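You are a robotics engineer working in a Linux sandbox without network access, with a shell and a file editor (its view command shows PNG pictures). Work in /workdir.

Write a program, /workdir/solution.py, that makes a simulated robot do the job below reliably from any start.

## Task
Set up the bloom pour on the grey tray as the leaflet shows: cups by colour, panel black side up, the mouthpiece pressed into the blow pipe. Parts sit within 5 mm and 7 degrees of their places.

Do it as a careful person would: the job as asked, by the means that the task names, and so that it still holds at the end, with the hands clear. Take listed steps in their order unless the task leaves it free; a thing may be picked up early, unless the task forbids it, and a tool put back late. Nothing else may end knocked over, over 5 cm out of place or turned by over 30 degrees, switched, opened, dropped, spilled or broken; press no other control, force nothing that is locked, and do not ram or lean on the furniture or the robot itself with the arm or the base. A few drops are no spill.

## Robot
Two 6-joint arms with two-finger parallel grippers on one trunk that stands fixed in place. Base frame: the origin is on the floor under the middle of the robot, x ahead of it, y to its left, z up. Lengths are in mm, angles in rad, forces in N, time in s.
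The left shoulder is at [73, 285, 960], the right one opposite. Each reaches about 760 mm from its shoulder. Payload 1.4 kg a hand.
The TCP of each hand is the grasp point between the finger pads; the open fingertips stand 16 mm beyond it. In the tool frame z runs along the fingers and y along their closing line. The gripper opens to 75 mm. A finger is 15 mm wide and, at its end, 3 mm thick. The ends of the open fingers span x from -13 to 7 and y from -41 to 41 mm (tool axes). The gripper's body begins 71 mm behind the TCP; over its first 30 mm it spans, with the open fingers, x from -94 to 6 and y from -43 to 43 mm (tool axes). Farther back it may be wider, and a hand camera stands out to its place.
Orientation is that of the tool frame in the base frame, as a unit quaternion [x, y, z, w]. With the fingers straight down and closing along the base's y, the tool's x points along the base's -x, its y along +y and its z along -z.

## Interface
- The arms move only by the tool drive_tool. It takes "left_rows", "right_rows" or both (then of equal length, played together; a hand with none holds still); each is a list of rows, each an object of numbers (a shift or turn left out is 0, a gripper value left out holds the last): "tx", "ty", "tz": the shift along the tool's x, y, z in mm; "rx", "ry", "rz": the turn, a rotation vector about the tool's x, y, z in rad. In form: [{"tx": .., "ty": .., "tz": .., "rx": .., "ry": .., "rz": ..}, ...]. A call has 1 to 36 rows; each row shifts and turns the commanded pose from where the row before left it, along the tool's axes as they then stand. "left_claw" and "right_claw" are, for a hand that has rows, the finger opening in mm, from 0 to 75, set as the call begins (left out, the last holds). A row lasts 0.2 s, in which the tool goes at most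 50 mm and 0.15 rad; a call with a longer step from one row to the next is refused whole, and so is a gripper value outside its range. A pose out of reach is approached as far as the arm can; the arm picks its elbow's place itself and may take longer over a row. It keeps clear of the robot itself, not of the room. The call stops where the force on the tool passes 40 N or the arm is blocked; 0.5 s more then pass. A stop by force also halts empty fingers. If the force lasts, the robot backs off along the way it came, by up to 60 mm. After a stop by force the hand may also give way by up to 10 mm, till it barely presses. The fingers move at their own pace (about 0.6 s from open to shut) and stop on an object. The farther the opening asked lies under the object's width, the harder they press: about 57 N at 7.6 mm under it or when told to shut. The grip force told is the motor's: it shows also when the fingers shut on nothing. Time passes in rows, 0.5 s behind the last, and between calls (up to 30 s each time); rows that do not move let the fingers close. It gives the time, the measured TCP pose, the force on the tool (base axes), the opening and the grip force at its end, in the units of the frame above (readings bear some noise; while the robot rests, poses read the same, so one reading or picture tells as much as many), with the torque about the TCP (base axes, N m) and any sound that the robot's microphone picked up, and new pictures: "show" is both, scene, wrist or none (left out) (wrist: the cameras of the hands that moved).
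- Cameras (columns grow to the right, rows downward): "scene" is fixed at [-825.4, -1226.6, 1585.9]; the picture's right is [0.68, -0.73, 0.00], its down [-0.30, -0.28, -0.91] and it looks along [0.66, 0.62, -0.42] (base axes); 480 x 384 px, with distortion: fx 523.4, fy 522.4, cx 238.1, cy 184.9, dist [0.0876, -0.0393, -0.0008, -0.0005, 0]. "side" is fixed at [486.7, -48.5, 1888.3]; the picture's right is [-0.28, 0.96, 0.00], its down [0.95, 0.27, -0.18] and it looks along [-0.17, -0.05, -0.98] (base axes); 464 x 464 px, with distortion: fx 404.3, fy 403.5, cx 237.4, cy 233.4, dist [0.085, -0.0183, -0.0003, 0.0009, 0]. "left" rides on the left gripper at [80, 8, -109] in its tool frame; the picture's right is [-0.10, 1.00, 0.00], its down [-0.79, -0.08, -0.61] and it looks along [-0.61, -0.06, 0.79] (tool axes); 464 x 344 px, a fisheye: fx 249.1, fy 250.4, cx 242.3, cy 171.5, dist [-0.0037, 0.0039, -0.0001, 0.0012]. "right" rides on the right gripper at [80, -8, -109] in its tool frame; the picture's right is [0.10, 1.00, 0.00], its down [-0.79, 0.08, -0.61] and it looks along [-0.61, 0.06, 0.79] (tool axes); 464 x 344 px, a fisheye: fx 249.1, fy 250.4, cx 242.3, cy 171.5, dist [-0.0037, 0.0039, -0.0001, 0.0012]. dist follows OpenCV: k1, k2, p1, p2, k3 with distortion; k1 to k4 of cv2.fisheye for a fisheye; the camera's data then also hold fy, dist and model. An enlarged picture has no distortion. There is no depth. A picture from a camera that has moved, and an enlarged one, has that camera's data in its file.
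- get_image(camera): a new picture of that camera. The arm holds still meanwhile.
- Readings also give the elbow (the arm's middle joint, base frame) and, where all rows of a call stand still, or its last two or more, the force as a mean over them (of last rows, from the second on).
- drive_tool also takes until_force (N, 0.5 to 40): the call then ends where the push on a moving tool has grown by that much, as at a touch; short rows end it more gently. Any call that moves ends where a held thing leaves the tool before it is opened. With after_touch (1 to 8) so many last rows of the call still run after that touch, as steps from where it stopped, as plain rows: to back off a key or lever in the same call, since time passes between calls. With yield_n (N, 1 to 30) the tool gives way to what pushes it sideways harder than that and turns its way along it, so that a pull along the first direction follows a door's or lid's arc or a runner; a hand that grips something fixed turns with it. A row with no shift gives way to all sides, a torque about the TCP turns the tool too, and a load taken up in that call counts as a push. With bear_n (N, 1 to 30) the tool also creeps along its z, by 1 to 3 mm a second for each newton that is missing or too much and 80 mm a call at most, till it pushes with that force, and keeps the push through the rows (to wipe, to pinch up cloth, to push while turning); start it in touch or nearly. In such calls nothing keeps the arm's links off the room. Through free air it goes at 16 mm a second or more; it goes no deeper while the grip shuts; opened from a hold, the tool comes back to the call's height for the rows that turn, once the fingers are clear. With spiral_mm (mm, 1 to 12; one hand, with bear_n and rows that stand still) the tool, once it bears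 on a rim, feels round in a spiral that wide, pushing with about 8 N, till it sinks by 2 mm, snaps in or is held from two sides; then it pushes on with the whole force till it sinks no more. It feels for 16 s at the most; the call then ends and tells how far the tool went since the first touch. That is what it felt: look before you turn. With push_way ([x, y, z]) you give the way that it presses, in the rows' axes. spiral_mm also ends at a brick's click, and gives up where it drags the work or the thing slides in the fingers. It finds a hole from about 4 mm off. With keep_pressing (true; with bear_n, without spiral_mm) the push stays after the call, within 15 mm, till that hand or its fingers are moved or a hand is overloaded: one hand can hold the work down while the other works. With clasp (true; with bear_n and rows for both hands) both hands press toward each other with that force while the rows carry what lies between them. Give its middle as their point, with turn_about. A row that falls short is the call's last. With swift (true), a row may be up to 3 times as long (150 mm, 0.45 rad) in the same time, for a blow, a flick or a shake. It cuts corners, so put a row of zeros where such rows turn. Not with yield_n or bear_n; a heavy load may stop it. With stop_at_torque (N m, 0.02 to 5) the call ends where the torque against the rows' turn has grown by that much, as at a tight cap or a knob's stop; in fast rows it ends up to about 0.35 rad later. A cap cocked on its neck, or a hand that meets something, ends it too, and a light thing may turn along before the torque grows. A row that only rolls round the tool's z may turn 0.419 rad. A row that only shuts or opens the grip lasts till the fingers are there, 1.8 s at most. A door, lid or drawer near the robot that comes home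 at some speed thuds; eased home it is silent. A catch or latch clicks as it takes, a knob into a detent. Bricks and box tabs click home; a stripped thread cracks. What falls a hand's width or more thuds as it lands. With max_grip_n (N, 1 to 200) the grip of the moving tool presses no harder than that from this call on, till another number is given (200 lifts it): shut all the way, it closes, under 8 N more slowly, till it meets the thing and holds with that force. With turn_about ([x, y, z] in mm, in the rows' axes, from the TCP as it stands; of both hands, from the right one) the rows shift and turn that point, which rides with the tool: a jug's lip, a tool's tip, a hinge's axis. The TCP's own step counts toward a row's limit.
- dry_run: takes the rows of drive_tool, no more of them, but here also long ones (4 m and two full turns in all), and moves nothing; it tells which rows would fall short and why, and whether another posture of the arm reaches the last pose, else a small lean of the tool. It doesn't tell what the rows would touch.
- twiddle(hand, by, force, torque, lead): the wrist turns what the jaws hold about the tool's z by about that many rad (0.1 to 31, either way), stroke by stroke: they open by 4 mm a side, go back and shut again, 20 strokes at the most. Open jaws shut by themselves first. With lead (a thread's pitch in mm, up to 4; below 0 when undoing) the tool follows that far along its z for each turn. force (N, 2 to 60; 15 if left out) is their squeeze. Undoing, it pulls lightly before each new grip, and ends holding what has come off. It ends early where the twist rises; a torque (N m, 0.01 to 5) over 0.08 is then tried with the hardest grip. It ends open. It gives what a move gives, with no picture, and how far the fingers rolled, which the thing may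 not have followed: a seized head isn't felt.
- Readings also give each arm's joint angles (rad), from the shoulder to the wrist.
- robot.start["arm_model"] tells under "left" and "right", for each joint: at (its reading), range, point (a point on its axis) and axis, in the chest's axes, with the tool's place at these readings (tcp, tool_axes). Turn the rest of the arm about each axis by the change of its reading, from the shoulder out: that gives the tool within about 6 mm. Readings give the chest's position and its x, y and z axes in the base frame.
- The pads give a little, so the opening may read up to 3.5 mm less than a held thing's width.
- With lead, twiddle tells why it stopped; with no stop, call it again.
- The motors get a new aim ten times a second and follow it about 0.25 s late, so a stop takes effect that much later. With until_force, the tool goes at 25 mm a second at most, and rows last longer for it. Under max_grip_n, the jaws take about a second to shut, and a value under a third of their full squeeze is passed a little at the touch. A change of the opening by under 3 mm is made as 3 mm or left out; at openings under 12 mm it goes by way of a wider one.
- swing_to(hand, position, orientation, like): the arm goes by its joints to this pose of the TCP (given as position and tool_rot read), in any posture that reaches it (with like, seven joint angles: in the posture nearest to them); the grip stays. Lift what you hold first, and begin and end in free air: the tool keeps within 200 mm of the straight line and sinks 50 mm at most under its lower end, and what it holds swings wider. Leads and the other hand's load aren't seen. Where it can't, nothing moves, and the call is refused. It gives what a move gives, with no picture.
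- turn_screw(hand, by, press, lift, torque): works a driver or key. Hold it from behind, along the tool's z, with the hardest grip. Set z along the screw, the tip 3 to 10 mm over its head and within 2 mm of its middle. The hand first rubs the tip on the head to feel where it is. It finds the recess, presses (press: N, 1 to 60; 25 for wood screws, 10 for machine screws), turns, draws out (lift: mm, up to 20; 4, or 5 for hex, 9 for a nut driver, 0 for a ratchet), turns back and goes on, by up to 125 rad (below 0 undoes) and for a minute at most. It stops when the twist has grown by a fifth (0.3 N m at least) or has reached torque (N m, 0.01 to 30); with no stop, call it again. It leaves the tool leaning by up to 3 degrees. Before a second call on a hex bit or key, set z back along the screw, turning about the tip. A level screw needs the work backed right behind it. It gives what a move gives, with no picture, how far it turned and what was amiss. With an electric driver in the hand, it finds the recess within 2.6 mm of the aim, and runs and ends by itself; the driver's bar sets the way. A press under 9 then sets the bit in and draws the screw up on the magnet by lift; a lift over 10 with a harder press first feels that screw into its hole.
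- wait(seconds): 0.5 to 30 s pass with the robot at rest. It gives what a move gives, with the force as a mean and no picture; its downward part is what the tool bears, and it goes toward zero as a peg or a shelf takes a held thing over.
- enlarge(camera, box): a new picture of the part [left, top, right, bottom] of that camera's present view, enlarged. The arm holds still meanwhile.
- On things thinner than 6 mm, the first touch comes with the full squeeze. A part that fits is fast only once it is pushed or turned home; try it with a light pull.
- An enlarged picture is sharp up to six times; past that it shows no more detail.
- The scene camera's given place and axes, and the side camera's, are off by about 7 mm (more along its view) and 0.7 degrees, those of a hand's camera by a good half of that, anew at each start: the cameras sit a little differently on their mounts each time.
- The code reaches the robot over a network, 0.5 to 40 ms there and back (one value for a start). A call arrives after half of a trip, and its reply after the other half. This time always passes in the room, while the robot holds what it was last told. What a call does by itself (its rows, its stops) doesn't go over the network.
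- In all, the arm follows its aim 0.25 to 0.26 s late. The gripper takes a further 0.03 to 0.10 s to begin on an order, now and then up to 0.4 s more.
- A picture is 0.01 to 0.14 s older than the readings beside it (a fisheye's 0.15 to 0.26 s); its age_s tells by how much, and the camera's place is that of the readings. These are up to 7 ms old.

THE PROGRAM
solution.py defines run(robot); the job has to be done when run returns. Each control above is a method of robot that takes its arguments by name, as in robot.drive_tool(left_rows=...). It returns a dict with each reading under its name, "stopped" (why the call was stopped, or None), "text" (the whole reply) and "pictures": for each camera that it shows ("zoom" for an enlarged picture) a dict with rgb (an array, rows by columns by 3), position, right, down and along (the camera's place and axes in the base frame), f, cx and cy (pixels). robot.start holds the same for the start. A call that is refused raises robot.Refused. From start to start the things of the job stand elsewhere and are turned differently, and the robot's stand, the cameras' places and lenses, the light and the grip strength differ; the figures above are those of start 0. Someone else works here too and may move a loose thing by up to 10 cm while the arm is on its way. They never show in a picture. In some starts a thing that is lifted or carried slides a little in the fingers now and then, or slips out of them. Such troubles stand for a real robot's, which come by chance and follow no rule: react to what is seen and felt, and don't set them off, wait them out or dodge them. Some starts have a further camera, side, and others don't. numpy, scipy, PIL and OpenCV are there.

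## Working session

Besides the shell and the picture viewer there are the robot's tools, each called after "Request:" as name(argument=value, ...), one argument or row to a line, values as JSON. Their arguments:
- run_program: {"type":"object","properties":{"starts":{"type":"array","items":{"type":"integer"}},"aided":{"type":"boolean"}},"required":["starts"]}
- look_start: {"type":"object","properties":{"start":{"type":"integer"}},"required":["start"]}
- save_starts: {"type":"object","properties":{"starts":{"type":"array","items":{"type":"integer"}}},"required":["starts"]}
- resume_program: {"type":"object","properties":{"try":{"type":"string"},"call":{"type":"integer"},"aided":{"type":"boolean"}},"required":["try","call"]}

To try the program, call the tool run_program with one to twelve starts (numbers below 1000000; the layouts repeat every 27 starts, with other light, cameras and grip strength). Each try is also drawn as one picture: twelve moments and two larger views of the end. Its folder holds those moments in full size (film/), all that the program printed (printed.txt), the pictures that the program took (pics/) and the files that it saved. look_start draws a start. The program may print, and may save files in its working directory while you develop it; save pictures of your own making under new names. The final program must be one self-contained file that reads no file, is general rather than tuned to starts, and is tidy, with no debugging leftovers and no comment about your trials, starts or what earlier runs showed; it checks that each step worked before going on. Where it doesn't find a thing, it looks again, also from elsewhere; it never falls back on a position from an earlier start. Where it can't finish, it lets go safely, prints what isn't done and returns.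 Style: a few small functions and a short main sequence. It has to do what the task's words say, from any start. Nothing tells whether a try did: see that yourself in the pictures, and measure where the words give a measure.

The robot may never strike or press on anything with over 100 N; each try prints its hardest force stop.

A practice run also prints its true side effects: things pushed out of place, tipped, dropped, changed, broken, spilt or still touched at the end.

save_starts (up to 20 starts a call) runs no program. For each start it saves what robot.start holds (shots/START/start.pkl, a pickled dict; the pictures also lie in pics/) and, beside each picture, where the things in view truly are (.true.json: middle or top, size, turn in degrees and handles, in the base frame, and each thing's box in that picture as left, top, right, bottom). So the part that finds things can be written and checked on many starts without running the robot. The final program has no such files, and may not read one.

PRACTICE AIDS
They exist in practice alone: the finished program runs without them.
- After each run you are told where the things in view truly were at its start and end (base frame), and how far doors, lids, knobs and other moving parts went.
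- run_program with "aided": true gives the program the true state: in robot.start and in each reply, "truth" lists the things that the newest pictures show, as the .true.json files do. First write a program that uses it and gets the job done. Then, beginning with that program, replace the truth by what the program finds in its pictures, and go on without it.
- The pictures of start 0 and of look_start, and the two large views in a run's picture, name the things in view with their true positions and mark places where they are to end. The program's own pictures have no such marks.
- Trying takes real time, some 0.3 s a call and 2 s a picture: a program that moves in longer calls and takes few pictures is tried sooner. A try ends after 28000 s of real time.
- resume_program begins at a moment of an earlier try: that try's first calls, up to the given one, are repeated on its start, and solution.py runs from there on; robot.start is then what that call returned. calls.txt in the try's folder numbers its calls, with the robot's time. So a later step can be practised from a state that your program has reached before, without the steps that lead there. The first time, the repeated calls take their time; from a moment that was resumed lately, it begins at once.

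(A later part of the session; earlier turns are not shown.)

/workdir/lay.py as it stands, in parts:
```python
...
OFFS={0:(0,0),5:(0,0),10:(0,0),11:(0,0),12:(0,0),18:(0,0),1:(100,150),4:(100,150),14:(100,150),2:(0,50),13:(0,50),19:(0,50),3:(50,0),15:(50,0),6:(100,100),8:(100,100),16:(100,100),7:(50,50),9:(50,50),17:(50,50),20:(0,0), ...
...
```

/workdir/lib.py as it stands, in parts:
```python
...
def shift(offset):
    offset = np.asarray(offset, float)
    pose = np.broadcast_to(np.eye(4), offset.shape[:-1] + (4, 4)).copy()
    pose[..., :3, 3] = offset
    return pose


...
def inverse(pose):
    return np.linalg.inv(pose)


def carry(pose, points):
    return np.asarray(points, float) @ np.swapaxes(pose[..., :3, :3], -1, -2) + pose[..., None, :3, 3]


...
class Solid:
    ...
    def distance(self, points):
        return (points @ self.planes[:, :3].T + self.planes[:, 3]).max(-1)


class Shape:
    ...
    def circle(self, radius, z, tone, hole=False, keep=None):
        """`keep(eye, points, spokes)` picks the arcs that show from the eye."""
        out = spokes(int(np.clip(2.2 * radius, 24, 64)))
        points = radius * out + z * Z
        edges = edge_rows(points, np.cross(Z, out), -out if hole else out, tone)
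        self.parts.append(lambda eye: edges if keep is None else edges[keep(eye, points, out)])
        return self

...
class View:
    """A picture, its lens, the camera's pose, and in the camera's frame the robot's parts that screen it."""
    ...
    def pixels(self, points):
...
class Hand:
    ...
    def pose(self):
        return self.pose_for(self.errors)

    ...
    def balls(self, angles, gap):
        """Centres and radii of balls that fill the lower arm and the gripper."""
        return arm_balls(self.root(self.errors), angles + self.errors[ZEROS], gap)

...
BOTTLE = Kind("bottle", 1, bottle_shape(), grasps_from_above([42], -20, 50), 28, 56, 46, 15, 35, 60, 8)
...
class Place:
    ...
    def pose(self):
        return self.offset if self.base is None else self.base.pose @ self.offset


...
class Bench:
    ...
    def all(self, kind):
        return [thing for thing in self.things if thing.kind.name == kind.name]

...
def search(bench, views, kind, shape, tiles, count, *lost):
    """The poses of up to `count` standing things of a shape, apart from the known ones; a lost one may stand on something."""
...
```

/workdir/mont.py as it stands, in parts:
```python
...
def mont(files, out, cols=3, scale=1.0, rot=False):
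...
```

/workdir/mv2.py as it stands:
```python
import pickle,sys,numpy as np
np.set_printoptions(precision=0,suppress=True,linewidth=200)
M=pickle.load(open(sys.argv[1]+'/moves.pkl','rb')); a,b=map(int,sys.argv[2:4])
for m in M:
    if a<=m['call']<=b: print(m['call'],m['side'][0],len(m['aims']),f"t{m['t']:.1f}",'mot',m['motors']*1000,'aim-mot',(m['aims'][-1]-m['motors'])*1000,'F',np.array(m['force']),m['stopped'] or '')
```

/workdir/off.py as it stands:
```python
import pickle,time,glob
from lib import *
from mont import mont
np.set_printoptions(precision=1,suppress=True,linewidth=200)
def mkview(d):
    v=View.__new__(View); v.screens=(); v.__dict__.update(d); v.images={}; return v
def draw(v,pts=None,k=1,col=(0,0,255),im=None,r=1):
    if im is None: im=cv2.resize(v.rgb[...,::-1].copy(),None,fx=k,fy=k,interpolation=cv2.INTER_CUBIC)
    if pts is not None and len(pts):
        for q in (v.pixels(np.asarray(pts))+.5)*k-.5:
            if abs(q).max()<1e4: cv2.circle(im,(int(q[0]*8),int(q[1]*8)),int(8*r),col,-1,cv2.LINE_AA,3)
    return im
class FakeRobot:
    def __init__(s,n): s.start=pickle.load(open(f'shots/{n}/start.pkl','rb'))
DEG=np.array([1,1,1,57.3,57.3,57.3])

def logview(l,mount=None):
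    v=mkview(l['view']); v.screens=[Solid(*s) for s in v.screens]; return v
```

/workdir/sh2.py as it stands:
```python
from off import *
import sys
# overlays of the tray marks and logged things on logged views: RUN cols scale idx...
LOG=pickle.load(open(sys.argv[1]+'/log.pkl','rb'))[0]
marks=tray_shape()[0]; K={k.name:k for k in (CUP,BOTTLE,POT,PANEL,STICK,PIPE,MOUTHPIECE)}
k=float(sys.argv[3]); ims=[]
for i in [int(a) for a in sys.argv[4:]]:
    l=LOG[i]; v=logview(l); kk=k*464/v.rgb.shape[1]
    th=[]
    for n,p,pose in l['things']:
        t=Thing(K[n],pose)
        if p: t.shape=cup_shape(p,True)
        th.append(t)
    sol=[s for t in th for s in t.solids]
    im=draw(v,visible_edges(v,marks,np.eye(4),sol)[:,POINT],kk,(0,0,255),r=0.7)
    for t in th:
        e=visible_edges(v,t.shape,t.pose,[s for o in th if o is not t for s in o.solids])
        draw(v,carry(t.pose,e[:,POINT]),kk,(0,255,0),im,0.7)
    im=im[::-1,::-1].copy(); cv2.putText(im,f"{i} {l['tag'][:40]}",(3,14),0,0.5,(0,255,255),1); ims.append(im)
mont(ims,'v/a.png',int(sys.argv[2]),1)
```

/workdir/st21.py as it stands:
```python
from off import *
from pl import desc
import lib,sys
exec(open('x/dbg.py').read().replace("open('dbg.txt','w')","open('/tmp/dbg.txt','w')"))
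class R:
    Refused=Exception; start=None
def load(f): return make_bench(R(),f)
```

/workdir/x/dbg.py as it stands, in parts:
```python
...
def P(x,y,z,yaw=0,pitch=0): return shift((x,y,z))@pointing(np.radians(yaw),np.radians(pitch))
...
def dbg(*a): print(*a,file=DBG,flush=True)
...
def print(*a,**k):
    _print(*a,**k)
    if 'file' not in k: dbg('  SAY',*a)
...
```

```bash
cd /workdir; grep -B12 -A2 crack runs/066_start14/dbg.txt | cut -c1-140 | head -40; for r in 052 053 054 055 056 057 058 059 060 061; do echo "## $r"; wc -l runs/${r}_*/printed.txt | head -1; head -c 700 runs/${r}_*/printed.txt; done
```

```text
  #87 refit pot 461/0.77 [ 0.2  0.6 -0.3  0.   0.   0. ] -> [ 6.3 -0.5  4.7] yaw -135 lean 0.0 ERR[ 0.6  0.4 -0.3]
  PUT pot misfit [0.6 0. ]
== call 615 t721 right pot [  44.9 -297. ] -> [-82. -54.   5.] cost 16 yaw 121 pitch 10 h 56
  grip 75 -> 75.0 0.0N z 297.8
  #89 cal r 65/0.86 [-0.   0.4  0.6  0.  -0.   0. ]
  #89 cal2 r 388/0.61 [-0.4 -0.3  0.1  0.   0.  -0. ]
  #89 refit pot 437/0.77 [-0.8 -0.1  0.1  0.1  0.1  1.1] -> [  44.2 -297.1    0.3] yaw 2 lean 0.2 ERR[-0.5 -0.3  0.3]
  creep 8mm n2  [ 1.  -0.7  2.5] w0.4 f2
  creep 33mm n6  [ 0.8 -0.9  0.9] w2.2 f2
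  #90 refit pot 198/0.74 [ 0.4  0.2 -0.1  0.  -0.   0.4] -> [  44.6 -297.     0.2] yaw 3 lean 0.2 ERR[-0.1 -0.2  0.2]
  creep 1mm n1  [0.5 0.6 1. ] w1.2 f3
   STOP 632 stopped in row 3 (right hand): the held thing left the tool; the commanded pose is now the measured one
   TEXT 632 heard: crack
  grip 64 -> 64.0 0.1N z 57.2
  grip 75 -> 75.0 0.1N z 57.2
## 052
2 runs/052_start0/printed.txt
start t532.5 [130.8 237.9  90.3] rel [ 1.2 -2.2 24.3] -101.0 0 64.4 3.1 
end t536.5 [ 37.4  55.8 158.3] rel [ 61.4  28.1 102.9] -71.0 31 64.0 0.0 
## 053
16 runs/053_start0/printed.txt
start t532.5 [130.8 237.9  90.3] rel [ 1.2 -2.2 24.3] -101.0 0 64.4 3.1 
1 t533.3 [133.9 237.  111.5] rel [ 1.2 -1.6 23.5] -101.0 1 64.4 1.8 
2 t534.1 [133.5 237.  133.7] rel [ 1.2 -2.2 23.6] -101.0 1 64.4 2.9 
3 t534.8 [135.7 236.3 157.3] rel [ 2.  -1.5 23.2] -101.0 1 64.4 2.6 
4 t535.5 [120.6 212.1 158.1] rel [ 1.1 -3.9 25.1] -98.0 0 64.4 2.3 
5 t536.3 [104.8 184.6 156.6] rel [ 0.7 -1.9 23.6] -92.0 0 64.4 2.0 
6 t538.5 [ 92.2 154.5 163. ] rel [136.2  17.5 131.7] 117.0 180 64.0 0.1 
7 t539.2 [ 77.6 131.7 161.8] rel [152.2  47.  130.7] 117.0 180 64.0 0.0 
8 t540.0 [ 65.4 105.8 160.6] rel [167.3  81.7 128.9] 117.0 180 64.0 0.0 
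9 t540.9 [ 49.   76.2 161.1] rel [174.7 128.3 130.2] 117.0 180 64## 054
2 runs/054_start0/printed.txt
start t532.5 [130.8 237.9  90.3] rel [ 1.2 -2.2 24.3] -101.0 0 64.4 3.1 
end t536.6 [  6.1   0.2 126.6] rel [ 2.4 -1.1 23.6] -54.0 0 64.4 2.3 
## 055
20 runs/055_start0/printed.txt
start t532.5 [130.8 237.9  90.3] rel [ 1.2 -2.2 24.3] -101.0 0 64.4 3.1 
5 t534.1 [105.2 183.4 155.8] rel [-0.9 -2.6 23.8] -93.0 0 64.4 1.9 
0 t534.8 [101.6 180.4 155.8] rel [ 1.  -0.8 23.8] -90.0 0 64.4 2.5 
1 t535.5 [ 99.5 176.8 155.7] rel [ 1.7 -1.6 22.7] -89.0 0 64.4 2.6 
2 t536.4 [ 96.8 172.5 156.2] rel [ 1.9 -0.8 23.2] -88.0 0 64.4 2.5 
3 t537.1 [ 95.1 168.3 156.6] rel [ 2.2 -1.  23.6] -87.0 0 64.4 2.6 
4 t537.9 [ 92.9 163.7 157.3] rel [ 1.8 -1.  22.3] -86.0 0 64.4 2.0 
5 t538.6 [ 91.9 159.  159.9] rel [ 1.8 -2.1 22.9] -85.0 1 64.4 2.3 
6 t539.4 [ 89.1 154.6 159.8] rel [ 2.3 -2.1 22.8] -84.0 1 64.4 1.7 
7 t540.1 [ 86.6 150.6 159.8] rel [ 2.1 -1.6 22.8] -83.0 1 64.4 2.2 
8 t540.9 [ 86.5## 056
3 runs/056_start0/printed.txt
start t532.5 [130.8 237.9  90.3] rel [ 1.2 -2.2 24.3] -101.0 0 64.4 3.1 
4 t569.7 [ 76.2 129.7 161.4] rel [ 62.6 185.2 135.5] 106.0 107 64.0 0.0 
3:1.8 3:2.5 3:2.3 3:2.8 3:0.0S
## 057
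7 runs/057_start0/printed.txt
start t532.5 [130.8 237.9  90.3] rel [ 1.2 -2.2 24.3] -101.0 0 64.4 3.1 
14 t571.1 [ 59.8  97.6 201.6] rel [154.6 124.6 171.4] 128.0 180 64.0 0.0 
t_joint angles: [-0.017, -0.429, 0.0, 1.997, 1.061, 1.534, 0.035]
right_elbow: [-30.1, -297.9, 1200.0]
chest position: [0.0, 0.1, 960.0]
chest axes: [[1.0, 0.0, 0.0], [0.0, 1.0, 0.0], [0.0, 0.0, 1.0]]
a2.6 a2.7 a2.3 a2.0 a2.9 a2.3 a2.7 a2.4 a2.2 a2.3 a2.6 a2.3 a2.2 a2.7 a0.0S
## 058
7 runs/058_start0/printed.txt
start t532.5 [130.8 237.9  90.3] rel [ 1.2 -2.2 24.3] -101.0 0 64.4 3.1 
66,0,0,56 q0.6 t550.4 [127.1 238.4  89.4] rel [ 0.6 -1.2 24.4] -101.0 0 66.1 1.1 
ok stops 0 t645.2 [133.9 236.6 116.2] rel [ 3.6 -2.  25.1] -100.0 2 66.1 0.7 
65,0,0,56 q1.4 t687.6 [121.5 239.8  89.4] rel [ 0.2 -1.7 25.4] -103.0 0 65.2 1.4 
ok stops 0 t782.4 [132.9 236.6 115.6] rel [ 2.7 -1.  25.6] -102.0 2 65.2 0.2 
64,0,0,56 q2.5 t805.2 [115.9 243.2  89.8] rel [-0.3 -1.1 24.8] -103.0 0 64.4 1.9 
ok stops 0 t900.1 [134.3 238.  117.3] rel [ 2.3 -1.5 25.3] -100.0 1 64.4 1.8 
## 059
3 runs/059_start0/printed.txt
start t532.5 [130.8 237.9  90.3] rel [ 1.2 -2.2 24.3] -101.0 0 64.4 3.1 
12 t642.2 [ 16.9 239.7 154.3] rel [  3.3  52.9 123.8] -113.0 0 64.0 0.1 
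z2.9 z2.4 z2.7 z3.2 z2.6 z2.1 z2.1 z2.7 z2.0 z3.4 z1.9 z2.2 z2.3 z2.2 z2.4 z2.5 z2.8 z2.6 z2.5 z2.3 z1.8 z1.9 z2.0 z2.9 r2.3 r2.5 r2.2 r2.7 r1.8 r2.5 r2.3 r2.4 r2.2 r2.4 r2.8 r1.8 r2.3 r2.0 r2.4 r2.4 r2.2 r2.7 r2.0 r2.2 r2.3 r2.7 r2.9 r2.3 x2.3 x2.5 x2.2 x2.3 x2.6 x1.9 x2.2 x2.3 x2.7 x2.2 x2.2 x2.6 x0.1S
## 060
4 runs/060_start0/printed.txt
start t532.5 [130.8 237.9  90.3] rel [ 1.2 -2.2 24.3] -101.0 0 64.4 3.1 
far t551.5 [ 57.3  89.8 159.3] rel [222.1 -19.7 122.4] -171.0 107 64.0 0.0 
x0.0 x0.0 x0.1 x0.0 x0.0 x0.1 x0.1 x0.0 x0.0 x0.1 x0.2 x0.1 x0.1 x0.1 x0.0 x0.0 x0.1 x0.1 x0.1 x0.0 x0.1 x0.1 x0.0 x0.0 x0.1 x0.0 x0.1 x0.1 x0.1 x0.0 x0.1 x0.0 x0.0 x0.1 x0.1 x0.1 a0.0 a0.1 a0.1 a0.0 a0.1 a0.1 a0.0 a0.1 a0.0 a0.1 a0.0 a0.1 a0.1 a0.1 a0.2 a0.1 a0.1 a0.0 a0.1 a0.0 a0.1 a0.1 a0.1 a0.0 a0.1 a0.0 a0.1 a0.0 a0.0 a0.2 a0.1 a0.1 a0.0 a0.0 a0.1 a0.1
end t660.0 [ 52.3  91.1 158.8] rel [220.1  -4.6 124.3] -171.0 107 64.0 0.1 
## 061
35 runs/061_start0/printed.txt
elbow 1.3 [ 501. -198.  -13.]
  drive 1 [ 18. -17.  17.] [ 18. -15.  15.] [ 18. -15.  15.] [ 18. -13.  15.] 3.0
  drive 0 [-35.  15. -19.] [-30.  15. -15.] [-30.  15. -15.] [-30.  15. -15.] 2.2
  drive 1 [ 21. -15.  24.] [ 18. -13.  21.] [ 18. -13.  21.] [ 18. -13.  21.] 3.0
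  drive 0 [-37.  24. -22.] [-34.  22. -19.] [-34.  21. -17.] [-34.  21. -17.] 2.1
  swing 1 [ 25. -34.  28.] [ 21. -15.  10.] [ 21. -15.  10.] 0.8
  swing 0 [-37.  19. -28.] [-30.  15. -17.] [-30.  15. -17.] 0.8
elbow 1.0 [ 531. -207.   -0.]
  drive 1 [ 33. -45.  34.] [ 30. -34.  26.] [ 30. -34.  26.] [ 30. -32.  26.] 3.0
  drive 0 [-27.  10. -17.] [-27.  10. -17.] [-27.  10. -17.] [-27.  10. -17.] 2.1
  drive 1 [ 30. -3
```

```bash
cd /workdir; cat > wg.py <<'E'
import glob,re,sys,json,numpy as np
from lay import OFFS
def pots(n):
    out=[]
    for f in glob.glob(f'shots/{n%27}/pics/*.true.json'):
        d=json.load(open(f)); d=d if isinstance(d,list) else d.get('things',d)
        out+=[(t['centre'][0]-342.3-OFFS[n%27][0],t['centre'][1]+3.1-OFFS[n%27][1],t['yaw']) for t in d if 'pot' in t['name']]
    return np.array(out)
rows=[]
for f in sorted(glob.glob('runs/066*/dbg.txt')+glob.glob('runs/07*/dbg.txt')):
    L=open(f).read().split('\n'); head=''; n=int(re.search(r'start(\d+)',f).group(1)); P=pots(n)
    for i,l in enumerate(L):
        if l.startswith('=='): head=l; first=True
        m=re.match(r'  grip (6[1234]) -> ([\d.]+)',l)
        if m and 'pot' in head and first and len(P):
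            first=False
            xy=np.array(re.search(r'\[(.*?)\]',head).group(1).split(),float); k=np.linalg.norm(P[:,:2]-xy,axis=1).argmin()
            if np.linalg.norm(P[k,:2]-xy)>5: continue
            yaw=float(head.split('yaw ')[1].split()[0])
            s=' CRACK' if 'crack' in L[i-1] else ''
            for j in range(i+1,min(i+9,len(L))):
                mm=re.search(r'\[(.*)\].* g([\d.]+)/([\d.]+)',L[j])
                if 'crack' in L[j]: s+=' CRACK'; continue
                if not mm or 'creep' not in L[j]: break
                s+=f" {float(mm.group(1).split()[2]):+.0f}:{mm.group(3)}"
            if s: rows.append(((yaw-P[k,2])%90,f[5:8]+'_'+str(n),head.split()[4][0],'p'+head.split('pitch ')[1].split()[0],m.group(2),s))
for r in sorted(rows): print(f'{r[0]:.0f}',*r[1:])
E
python wg.py
```

```text
1 075_33 l p40 63.0  +0:0.8 +2:2.2
1 079_50 l p0 63.0  +2:0.6 +2:1.1 +2:2.1
9 074_19 l p0 63.0  +1:0.9 +2:1.4 +2:2.4
11 074_16 l p0 62.6  +1:0.1 +2:0.6
13 079_50 l p0 63.0  -0:0.0 +2:1.1 +2:1.6 +2:2.6
17 075_29 r p0 62.7  +1:0.1 +2:1.5 +2:1.6 +1:2.2
19 077_22 r p0 62.9  +1:0.1 +1:1.1 +1:1.8 +2:2.1
20 079_46 r p0 62.9  +1:0.5 +2:1.2 CRACK -2:1.2 -1:0.2
21 066_14 r p10 64.0  CRACK
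22 074_14 r p0 63.1  +1:0.7 +0:0.9 +2:1.7 +1:2.2
22 074_19 r p0 63.0  +1:1.0 +1:2.0 +2:2.7
23 074_16 r p0 62.9  +2:0.1 +2:1.0 +1:3.0
28 075_37 l p0 63.1  +1:1.2 +0:1.7 +2:1.9 +2:4.8
29 074_10 l p0 62.9  -1:2.8
40 075_33 r p0 62.8  +2:0.1 +1:0.7 +1:1.8 +1:2.9
42 079_24 l p40 62.8  +1:0.2 +0:1.1 +1:2.0 +2:2.2
42 079_46 l p0 62.6  +1:0.1 +2:1.3 +1:2.0 +2:2.9
45 074_19 l p40 63.0  +2:0.8 +1:1.5 +1:2.4
65 077_22 l p0 62.9  +1:0.0 +2:1.1 +2:1.7 +2:2.0
68 074_14 l p0 63.1  +2:0.1 +1:1.6 +2:2.3
68 077_20 l p0 62.7  +1:0.5 +2:1.3 +1:2.7
72 075_29 l p0 62.7  +0:0.0 +0:0.9 +2:2.3
74 074_10 l p30 63.0  +1:0.3 -0:0.9 +2:1.6 +1:2.9
74 074_14 l p30 63.1  +1:0.0 -1:1.0 +2:0.9 +2:2.2
74 075_37 l p30 62.6  +1:0.8 +0:1.8 +2:2.1
74 077_21 l p40 63.0  +1:0.3 +1:0.6 +2:1.7 +2:2.1
75 075_29 l p0 62.7  +2:0.0 +1:0.3 +1:1.9 +2:2.1
75 079_48 l p0 63.0  +1:0.1 +2:0.3 +2:1.7 +2:1.9
76 079_48 l p40 63.0  +1:0.1 +1:0.2 +2:2.6
77 079_24 l p10 62.6  +0:0.0 +1:0.6 +1:2.1
79 079_48 r p10 63.0  +1:0.1 +2:0.7 +2:1.5 +2:1.8
79 079_50 r p10 62.8  +1:0.0 +2:1.0 +1:1.7 +2:2.2
80 075_37 r p10 62.9  +1:0.4 +1:1.4 +2:1.6 +2:1.8
80 077_21 r p10 62.6  +2:1.3 +2:1.9 +2:2.3
82 077_20 r p10 63.1  +2:0.8 +2:1.2 +2:1.8 +2:2.1
82 079_24 r p10 63.0  +0:0.2 +2:1.1 +0:2.0 +2:3.1
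83 074_10 r p10 62.9  +1:0.8 +2:0.8 +1:1.9 +2:2.3
83 077_21 l p0 62.6  +1:0.8 +2:1.3 +2:2.3
88 074_16 l p10 62.9  -0:1.1 +2:1.8 +4:2.1
89 077_22 l p10 62.9  +2:0.3 -0:2.8
```

```bash
cd /workdir; python sh2.py runs/079_start48 3 1.0 118 120 122 125 129 131; python mv2.py runs/079_start48 697 712 | cut -c1-200
```

```text
697 r 3 t802.2 mot [ 993.  829. 1525.   94. -416. 1047.] aim-mot [  8.  29. -18. -17. -16.  13.] F [-4. -6.  1.] 
698 r 3 t803.1 mot [ 998.  845. 1531.   77. -423. 1058.] aim-mot [  8.  23.  13. -14. -13.  10.] F [1. 0. 2.] 
699 r 3 t804.1 mot [1002.  857. 1520.   75. -421. 1063.] aim-mot [  7.  22. -21. -15.  12.   8.] F [-3. -8.  2.] 
700 r 3 t805.0 mot [1004.  864. 1506.   75. -416. 1070.] aim-mot [  8.  27. -19. -18.  11.   1.] F [-5. -8.  3.] 
701 r 3 t805.9 mot [1007.  874. 1491.   80. -400. 1075.] aim-mot [ 12.  38. -21. -28.   1.  -4.] F [ -5. -10.   5.] 
702 r 3 t806.8 mot [1009.  876. 1487.   80. -400. 1075.] aim-mot [ 12.  44. -18. -33. -28. -16.] F [-4. -9.  5.] 
703 r 3 t807.8 mot [1009.  876. 1487.   79. -403. 1072.] aim-mot [ 13.  50.  16. -37. -34. -16.] F [-1. -3.  7.] 
704 r 3 t808.7 mot [1009.  878. 1489.   72. -405. 1072.] aim-mot [ 13.  53.  16. -34. -33. -19.] F [-1. -3.  8.] 
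705 r 3 t809.6 mot [1011.  878. 1491.   68. -407. 1066.] aim-mot [ 11.  53.  16. -30. -31. -17.] F [-0. -4.  8.] 
706 r 3 t810.6 mot [1011.  878. 1491.   68. -407. 1065.] aim-mot [ 11.  53.  16. -30. -31. -17.] F [-2. -4.  8.] 
707 r 3 t811.5 mot [1011.  878. 1491.   66. -407. 1063.] aim-mot [ 11.  53.  16. -28. -31. -15.] F [-2. -4.  9.] 
708 r 2 t812.2 mot [1009.  874. 1491.   66. -405. 1063.] aim-mot [ 2.  4.  0.  0. -2.  0.] F [-1. -2.  3.] 
709 r 4 t813.4 mot [1009.  874. 1491.   66. -405. 1063.] aim-mot [ 2.  4.  0.  0. -2.  0.] F [1. 0. 3.] 
710 r 3 t814.3 mot [1009.  876. 1487.   68. -400. 1072.] aim-mot [  7.  26. -19.  -2.   3.   4.] F [-5. -9.  2.] 
711 r 3 t815.2 mot [1011.  881. 1478.   72. -400. 1079.] aim-mot [ 10.  40. -25. -19. -14.  -1.] F [ -6. -11.   4.] 
712 r 3 t816.2 mot [1011.  885. 1473.   70. -400. 1077.] aim-mot [ 14.  46. -25. -21. -16. -13.] F [ -5. -11.   6.] 
```

View /workdir/v/a.png

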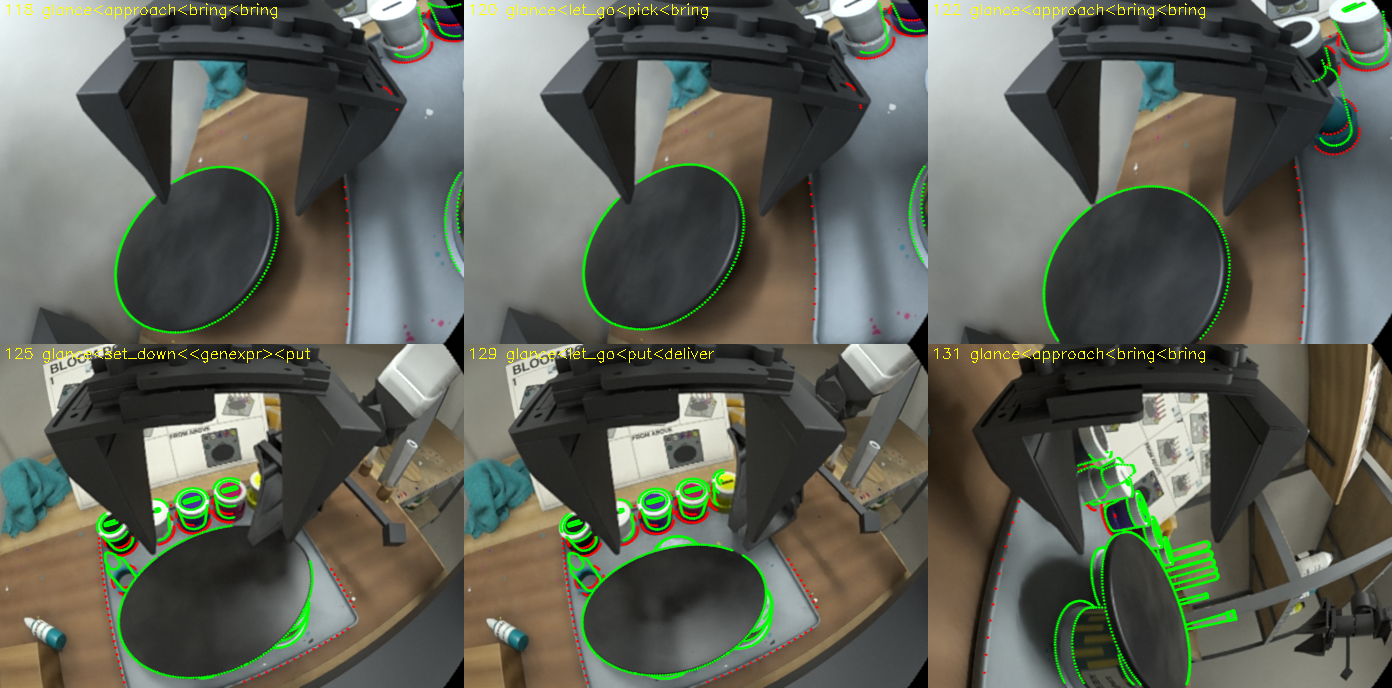

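```bash
cd /workdir; ls runs/079_start48/*.pkl | tr '\n' ' '; cat > an22.py <<'E'
from st21 import *
import pickle,sys
run,state,a,z=sys.argv[1],sys.argv[2],int(sys.argv[3]),int(sys.argv[4])
b=load(f'runs/{run}/state{state}.pkl'); h=b.hands[1]; bot=b.all(BOTTLE)[0]
M=pickle.load(open(f'runs/{run}/moves.pkl','rb'))
print(bot.pose[:3,3])
for m in M:
    if a<=m['call']<=z and m['side']=='right':
        h.angles=m['motors']; T=h.pose; c,r=h.balls(h.angles[None],m['gap']); 
        d=np.min([s.distance(c[0]) for s in bot.solids],0)-r; k=d.argmin()
        print(m['call'],len(m['aims']),'tcp',T[:3,3].round(),'tip in tool',carry(inverse(T),carry(bot.pose,[84*Z]))[0].round(),'d',d[k].round(1),'ball',k,carry(inverse(T),c[0][k:k+1])[0].round(),r[k].round(),'F',np.round(m['force']))
E
python an22.py 079_start48 729 695 772 | cut -c1-170
```

```text
runs/079_start48/log.pkl runs/079_start48/moves.pkl runs/079_start48/state1052.pkl runs/079_start48/state108.pkl runs/079_start48/state1157.pkl runs/079_start48/state1231.pkl runs/079_start48/state1302.pkl runs/079_start48/state1374.pkl runs/079_start48/state1434.pkl runs/079_start48/state187.pkl runs/079_start48/state252.pkl runs/079_start48/state314.pkl runs/079_start48/state34.pkl runs/079_start48/state367.pkl runs/079_start48/state424.pkl runs/079_start48/state491.pkl runs/079_start48/state563.pkl runs/079_start48/state624.pkl runs/079_start48/state691.pkl runs/079_start48/state729.pkl runs/079_start48/state822.pkl runs/079_start48/state886.pkl [ 35.7 127.8   5.1]
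697 3 tcp [-62. 202.  94.] tip in tool [-89. -64. -55.] d 16.6 ball 106 [-82. -32. -65.] 13.0 F [-4. -6.  1.]
698 3 tcp [-66. 203.  87.] tip in tool [-93. -59. -62.] d 10.5 ball 106 [-82. -32. -65.] 13.0 F [1. 0. 2.]
699 3 tcp [-67. 206.  84.] tip in tool [-93. -59. -66.] d 11.7 ball 106 [-82. -32. -65.] 13.0 F [-3. -8.  2.]
700 3 tcp [-65. 209.  85.] tip in tool [-92. -61. -67.] d 13.4 ball 106 [-82. -32. -65.] 13.0 F [-5. -8.  3.]
701 3 tcp [-63. 211.  82.] tip in tool [-91. -61. -69.] d 14.0 ball 106 [-82. -32. -65.] 13.0 F [ -5. -10.   5.]
702 3 tcp [-64. 213.  83.] tip in tool [-91. -63. -70.] d 15.4 ball 106 [-82. -32. -65.] 13.0 F [-4. -9.  5.]
703 3 tcp [-64. 213.  83.] tip in tool [-91. -63. -70.] d 15.8 ball 106 [-82. -32. -65.] 13.0 F [-1. -3.  7.]
704 3 tcp [-64. 213.  82.] tip in tool [-91. -63. -71.] d 15.7 ball 106 [-82. -32. -65.] 13.0 F [-1. -3.  8.]
705 3 tcp [-65. 213.  82.] tip in tool [-91. -63. -72.] d 16.8 ball 107 [-82. -32. -83.] 13.0 F [-0. -4.  8.]
706 3 tcp [-65. 213.  82.] tip in tool [-91. -63. -72.] d 16.8 ball 107 [-82. -32. -83.] 13.0 F [-2. -4.  8.]
707 3 tcp [-65. 214.  82.] tip in tool [-91. -64. -72.] d 17.0 ball 107 [-82. -32. -83.] 13.0 F [-2. -4.  9.]
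708 2 tcp [-64. 214.  84.] tip in tool [-90. -65. -70.] d 17.2 ball 106 [-82. -32. -65.] 13.0 F [-1. -2.  3.]
709 4 tcp [-64. 214.  84.] tip in tool [-90. -65. -70.] d 17.2 ball 106 [-82. -32. -65.] 13.0 F [1. 0. 3.]
710 3 tcp [-63. 214.  84.] tip in tool [-90. -65. -70.] d 16.9 ball 106 [-82. -32. -65.] 13.0 F [-5. -9.  2.]
711 3 tcp [-63. 216.  84.] tip in tool [-90. -65. -72.] d 18.2 ball 106 [-82. -32. -65.] 13.0 F [ -6. -11.   4.]
712 3 tcp [-62. 217.  83.] tip in tool [-89. -66. -73.] d 18.3 ball 107 [-82. -32. -83.] 13.0 F [ -5. -11.   6.]
713 3 tcp [-61. 219.  83.] tip in tool [-88. -68. -74.] d 18.4 ball 107 [-82. -32. -83.] 13.0 F [ -5. -12.   6.]
714 3 tcp [-62. 219.  82.] tip in tool [-88. -68. -76.] d 17.4 ball 107 [-82. -32. -83.] 13.0 F [ 1. -3.  8.]
715 3 tcp [-62. 220.  82.] tip in tool [-87. -68. -77.] d 17.1 ball 107 [-82. -32. -83.] 13.0 F [ 0. -2.  8.]
716 3 tcp [-73. 216.  65.] tip in tool [-97. -56. -87.] d 11.7 ball 107 [-82. -32. -83.] 13.0 F [ 0. -0.  2.]
717 4 tcp [-66. 216.  76.] tip in tool [-92. -61. -79.] d 11.2 ball 107 [-82. -32. -83.] 13.0 F [-1. -0. -3.]
718 3 tcp [-67. 221.  69.] tip in tool [-92. -59. -88.] d 12.3 ball 107 [-82. -32. -83.] 13.0 F [-4. -6.  1.]
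719 3 tcp [-65. 222.  73.] tip in tool [-91. -63. -84.] d 14.1 ball 107 [-82. -32. -83.] 13.0 F [ 2. -0. -4.]
720 3 tcp [-69. 225.  65.] tip in tool [-94. -60. -93.] d 15.5 ball 107 [-82. -32. -83.] 13.0 F [-4. -7.  1.]
721 3 tcp [-69. 231.  60.] tip in tool [ -93.  -61. -100.] d 19.0 ball 107 [-82. -32. -83.] 13.0 F [-4. -8.  3.]
722 3 tcp [-68. 228.  61.] tip in tool [-92. -59. -98.] d 16.1 ball 107 [-82. -32. -83.] 13.0 F [ 4.  7. -1.]
723 3 tcp [-67. 224.  66.] tip in tool [-91. -61. -91.] d 14.8 ball 107 [-82. -32. -83.] 13.0 F [ 3.  6. -3.]
724 3 tcp [-64. 219.  69.] tip in tool [-90. -58. -85.] d 10.0 ball 107 [-82. -32. -83.] 13.0 F [ 4.  6. -2.]
725 3 tcp [-66. 215.  78.] tip in tool [-92. -61. -77.] d 11.5 ball 107 [-82. -32. -83.] 13.0 F [ 3.  6. -3.]
726 6 tcp [-63. 199.  95.] tip in tool [-91. -61. -53.] d 16.2 ball 106 [-82. -32. -65.] 13.0 F [ 4.  6. -2.]
729 23 tcp [ -80. -404.  290.] tip in tool [229. 521. 113.] d 518.2 ball 11 [ 5. 39. 19.] 1.0 F [-3.  2. -3.]
730 2 tcp [ -80. -406.  291.] tip in tool [222. 526. 113.] d 519.6 ball 11 [ 5. 39. 19.] 1.0 F [ 1. -1.  2.]
731 4 tcp [ -79. -405.  291.] tip in tool [228. 523. 113.] d 519.1 ball 11 [ 5. 39. 19.] 1.0 F [ 1. -1.  2.]
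732 26 tcp [-36. 219.  92.] tip in tool [-59. -74. -68.] d 20.1 ball 104 [-40. -50. -47.] 12.0 F [-4. -6.  0.]
735 3 tcp [-35. 221.  91.] tip in tool [-57. -74. -70.] d 20.4 ball 104 [-40. -50. -47.] 12.0 F [-5. -8.  1.]
736 3 tcp [-36. 223.  87.] tip in tool [-57. -73. -75.] d 21.0 ball 104 [-40. -50. -47.] 12.0 F [-6. -8.  2.]
737 3 tcp [-36. 225.  86.] tip in tool [-56. -74. -78.] d 21.6 ball 115 [-63. -32. -83.] 13.0 F [-6. -8.  2.]
738 3 tcp [-35. 229.  84.] tip in tool [-55. -75. -81.] d 23.7 ball 115 [-63. -32. -83.] 13.0 F [-4. -7.  2.]
739 3 tcp [-38. 232.  77.] tip in tool [-59. -73. -88.] d 23.7 ball 115 [-63. -32. -83.] 13.0 F [-4. -8.  2.]
740 3 tcp [-38. 238.  72.] tip in tool [-57. -73. -96.] d 27.0 ball 115 [-63. -32. -83.] 13.0 F [-6. -9.  2.]
741 3 tcp [-38. 243.  67.] tip in tool [ -56.  -73. -104.] d 30.3 ball 115 [-63. -32. -83.] 13.0 F [-6. -9.  1.]
742 2 tcp [-40. 249.  61.] tip in tool [ -57.  -74. -111.] d 32.8 ball 147 [ -44.   -0. -125.] 30.0 F [-5. -9.  1.]
743 2 tcp [-39. 250.  61.] tip in tool [ -56.  -75. -111.] d 33.3 ball 147 [ -44.   -0. -125.] 30.0 F [-5. -8.  2.]
744 2 tcp [-39. 253.  60.] tip in tool [ -55.  -75. -115.] d 34.4 ball 147 [ -44.   -0. -125.] 30.0 F [-5. -8.  2.]
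745 2 tcp [-39. 253.  61.] tip in tool [ -55.  -76. -115.] d 34.9 ball 147 [ -44.   -0. -125.] 30.0 F [-4. -8.  2.]
747 3 tcp [-37. 251.  61.] tip in tool [ -54.  -73. -114.] d 31.0 ball 147 [ -44.   -0. -125.] 30.0 F [ 6.  8. -2.]
748 3 tcp [-38. 251.  61.] tip in tool [ -56.  -71. -115.] d 29.6 ball 147 [ -44.   -0. -125.] 30.0 F [ 5.  8. -2.]
749 3 tcp [-36. 252.  65.] tip in tool [ -53.  -73. -114.] d 31.2 ball 147 [ -44.   -0. -125.] 30.0 F [ 5.  8. -2.]
750 3 tcp [-37. 249.  68.] tip in tool [ -55.  -69. -113.] d 30.4 ball 115 [-63. -32. -83.] 13.0 F [ 4.  8. -3.]
751 3 tcp [-36. 248.  72.] tip in tool [ -54.  -68. -111.] d 29.8 ball 115 [-63. -32. -83.] 13.0 F [ 5.  8. -2.]
752 3 tcp [-35. 248.  74.] tip in tool [ -54.  -66. -111.] d 27.7 ball 115 [-63. -32. -83.] 13.0 F [ 5.  7. -2.]
753 3 tcp [-35. 247.  75.] tip in tool [ -54.  -64. -111.] d 25.4 ball 146 [ -43.   -1. -105.] 30.0 F [ 4.  8. -2.]
754 3 tcp [-35. 245.  78.] tip in tool [ -54.  -62. -110.] d 22.6 ball 146 [ -43.   -1. -105.] 30.0 F [ 5.  7. -3.]
755 3 tcp [-35. 244.  81.] tip in tool [ -54.  -61. -109.] d 20.5 ball 146 [ -43.   -1. -105.] 30.0 F [ 4.  6. -4.]
756 3 tcp [-35. 244.  84.] tip in tool [ -53.  -60. -110.] d 18.8 ball 146 [ -43.   -1. -106.] 30.0 F [ 5.  6. -3.]
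757 3 tcp [-36. 243.  87.] tip in tool [ -55.  -59. -109.] d 19.0 ball 146 [ -43.   -1. -106.] 30.0 F [ 4.  7. -3.]
758 3 tcp [-35. 242.  90.] tip in tool [ -54.  -58. -108.] d 18.9 ball 146 [ -43.   -1. -106.] 30.0 F [ 4.  5. -4.]
759 3 tcp [-35. 241.  93.] tip in tool [ -54.  -56. -108.] d 18.8 ball 146 [ -43.   -1. -106.] 30.0 F [ 4.  7. -4.]
760 3 tcp [-35. 240.  95.] tip in tool [ -55.  -55. -107.] d 17.3 ball 115 [-62. -33. -84.] 13.0 F [ 3.  5. -4.]
761 3 tcp [-37. 239.  96.] tip in tool [ -56.  -53. -108.] d 15.9 ball 115 [-62. -33. -84.] 13.0 F [0. 1. 3.]
762 3 tcp [-35. 238.  99.] tip in tool [ -55.  -53. -107.] d 15.4 ball 115 [-62. -33. -84.] 13.0 F [ 4.  6. -4.]
763 3 tcp [-36. 237.  99.] tip in tool [ -57.  -51. -107.] d 13.7 ball 115 [-62. -33. -84.] 13.0 F [1. 2. 2.]
764 2 tcp [-36. 238. 100.] tip in tool [ -56.  -52. -107.] d 14.4 ball 115 [-62. -33. -84.] 13.0 F [-1. -1.  1.]
765 4 tcp [-36. 238. 100.] tip in tool [ -56.  -52. -107.] d 14.3 ball 115 [-62. -33. -84.] 13.0 F [-0. -0.  1.]
766 3 tcp [-36. 237. 101.] tip in tool [ -56.  -52. -107.] d 14.5 ball 115 [-62. -33. -84.] 13.0 F [ 3.  6. -4.]
767 3 tcp [-37. 237. 103.] tip in tool [ -57.  -54. -105.] d 14.7 ball 115 [-62. -33. -84.] 13.0 F [ 4.  7. -3.]
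768 3 tcp [-37. 237. 103.] tip in tool [ -58.  -54. -105.] d 14.5 ball 115 [-62. -33. -84.] 13.0 F [ 4.  5. -4.]
769 3 tcp [-37. 237. 105.] tip in tool [ -58.  -56. -104.] d 15.3 ball 115 [-62. -33. -84.] 13.0 F [ 4.  6. -4.]
770 3 tcp [-38. 236. 109.] tip in tool [ -58.  -60. -102.] d 16.3 ball 115 [-62. -33. -84.] 13.0 F [ 3.  5. -4.]
771 3 tcp [-37. 237. 119.] tip in tool [-58. -70. -99.] d 20.9 ball 115 [-62. -33. -84.] 13.0 F [ 4.  5. -5.]
772 3 tcp [-38. 236. 126.] tip in tool [-58. -76. -96.] d 23.1 ball 115 [-62. -33. -84.] 13.0 F [ 4.  6. -5.]
```

```bash
cd /workdir; cat > an23.py <<'E'
from st21 import *
import pickle,glob
# scene-camera pictures of the open grippers at the start
ims=[]
for n in (23,0,1,3,6,7):
    s=pickle.load(open(f'shots/{n}/start.pkl','rb')); im=s['pictures']['scene']['rgb'][...,::-1]
    ims.append(cv2.resize(im,None,fx=1.4,fy=1.4,interpolation=cv2.INTER_CUBIC))
mont(ims,'v/a.png',2,1)
E
python an23.py; ls runs/079_start48/pics | wc -l; grep -n "right" runs/079_start48/calls.txt | head -2
```

```text
438
```

View /workdir/v/a.png

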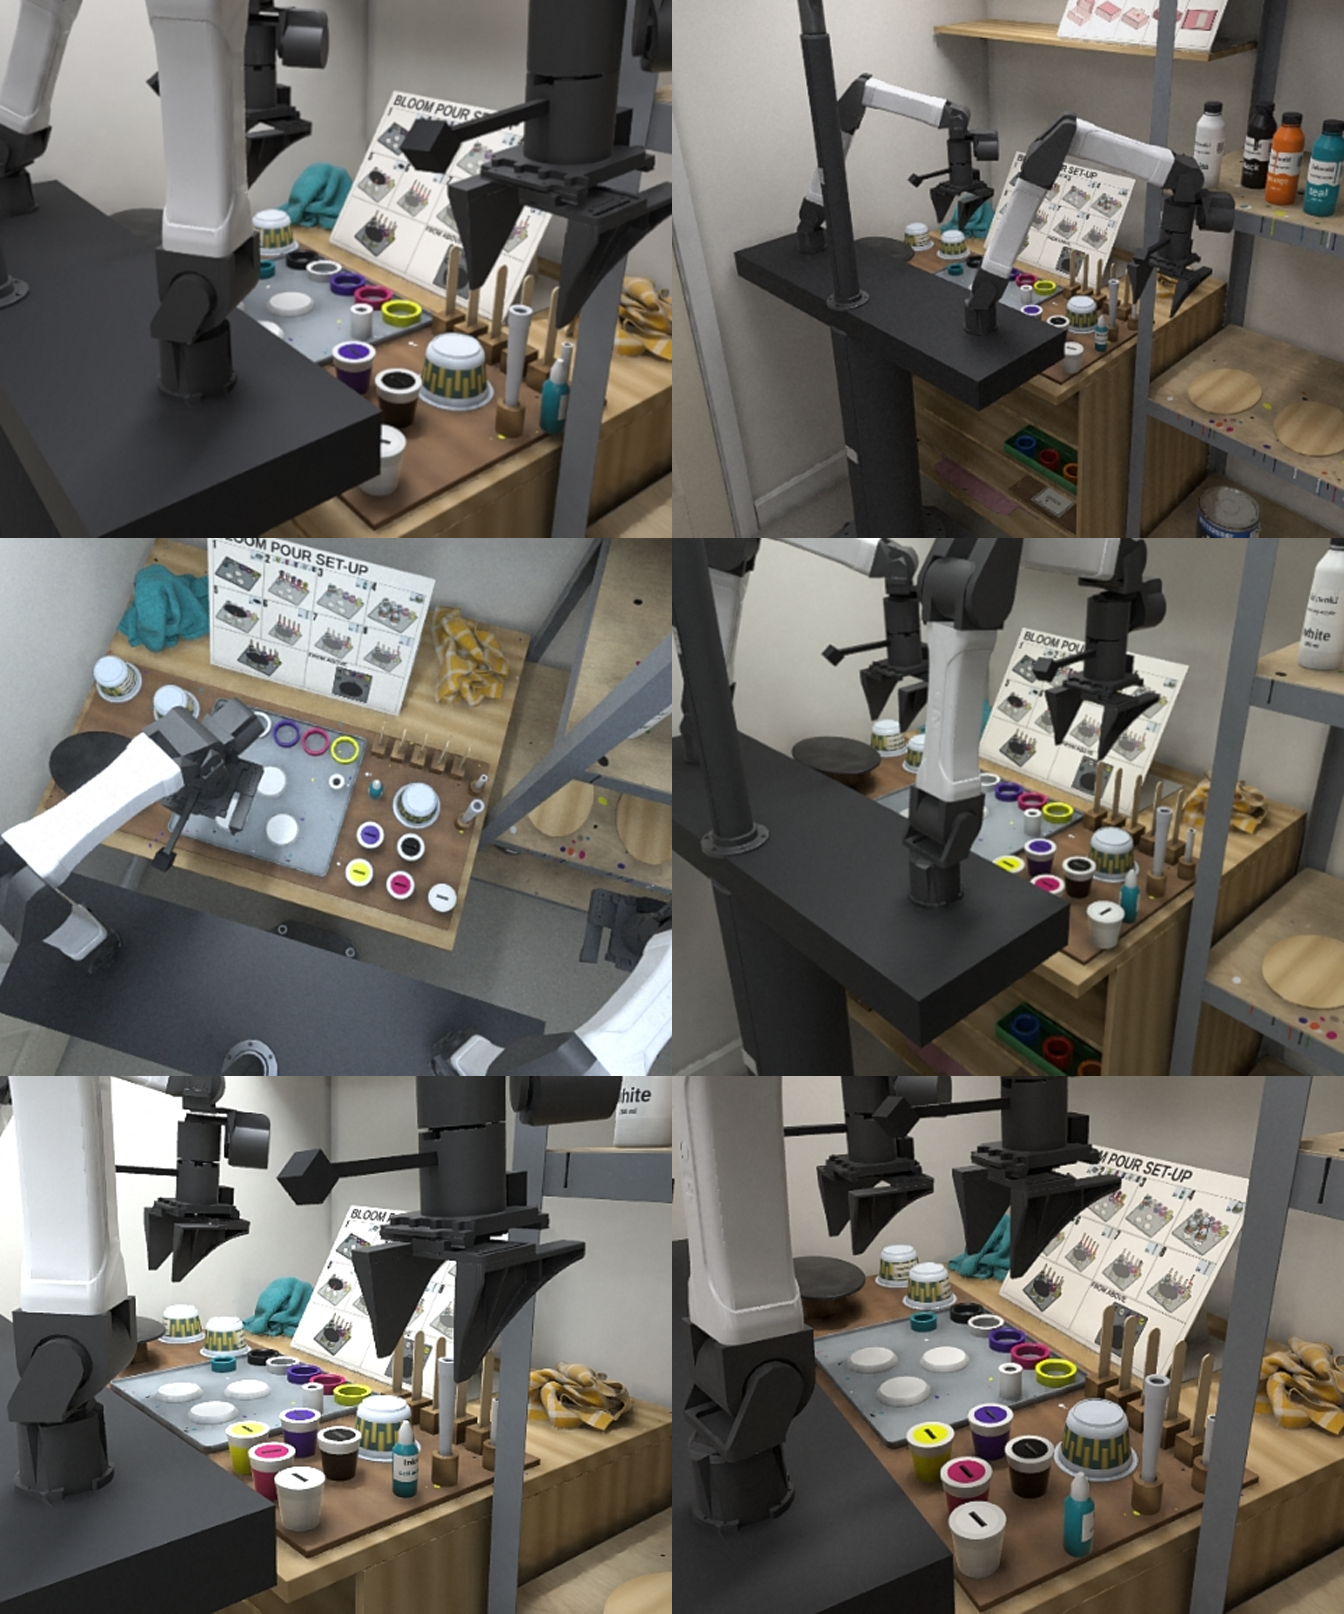

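```bash
cd /workdir; cat > an23.py <<'E'
from st21 import *
import pickle,glob
ims=[]
for n in (6,7,23):
    s=pickle.load(open(f'shots/{n}/start.pkl','rb')); p=s['pictures']['scene']
    T=shift(s['right_position']); T[:3,:3]=Rotation.from_quat(s['right_tool_rot']).as_matrix()
    C=shift(p['position']); C[:3,:3]=np.c_[p['right'],p['down'],p['along']]
    v=View(p,C,()); k=4
    def seg(a,b): return np.linspace(a,b,40)
    def draw_(P,col,off):
        for u in (v.pixels(carry(T,P))+off+.5)*k: cv2.circle(im,tuple(int(x) for x in u),1,col,-1)
    im=cv2.resize(np.clip((p['rgb'][...,::-1]/255.)**.6*255,0,255).astype(np.uint8),None,fx=k,fy=k,interpolation=cv2.INTER_CUBIC)
    off={6:(0,0),7:(0,0),23:(0,0)}[n]
    for sg in (-1,1):
        y=lambda d: sg*(37.5+d)
        pts=[(7,y(0),16),(-7,y(0),16),(7,y(24),-60),(-58,y(24),-60),(7,y(0),-60),(-58,y(0),-60)]
        for a,b in ((0,1),(0,2),(1,3),(2,3),(0,4),(2,4)): draw_(seg(pts[a],pts[b]),(0,255,0),off)
        draw_(seg((-58,y(24),-60),(-94,y(24),-60)),(0,0,255),off); draw_(seg((-94,y(0),-60),(-94,y(24),-60)),(0,0,255),off)
    for z in (-71,-101):
        c=[(6,-43,z),(6,43,z),(-94,43,z),(-94,-43,z)]
        for i in range(4): draw_(seg(c[i],c[(i+1)%4]),(255,128,0),off)
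    u=(v.pixels(carry(T,[(-30,0,-50)]))[0]*k).astype(int)
    im=cv2.copyMakeBorder(im,400,400,400,400,0); ims.append(im[u[1]+400-330:u[1]+400+400,u[0]+400-400:u[0]+400+400])
mont(ims,'v/a.png',2,1)
E
python an23.py
```

```text
(no output)
```

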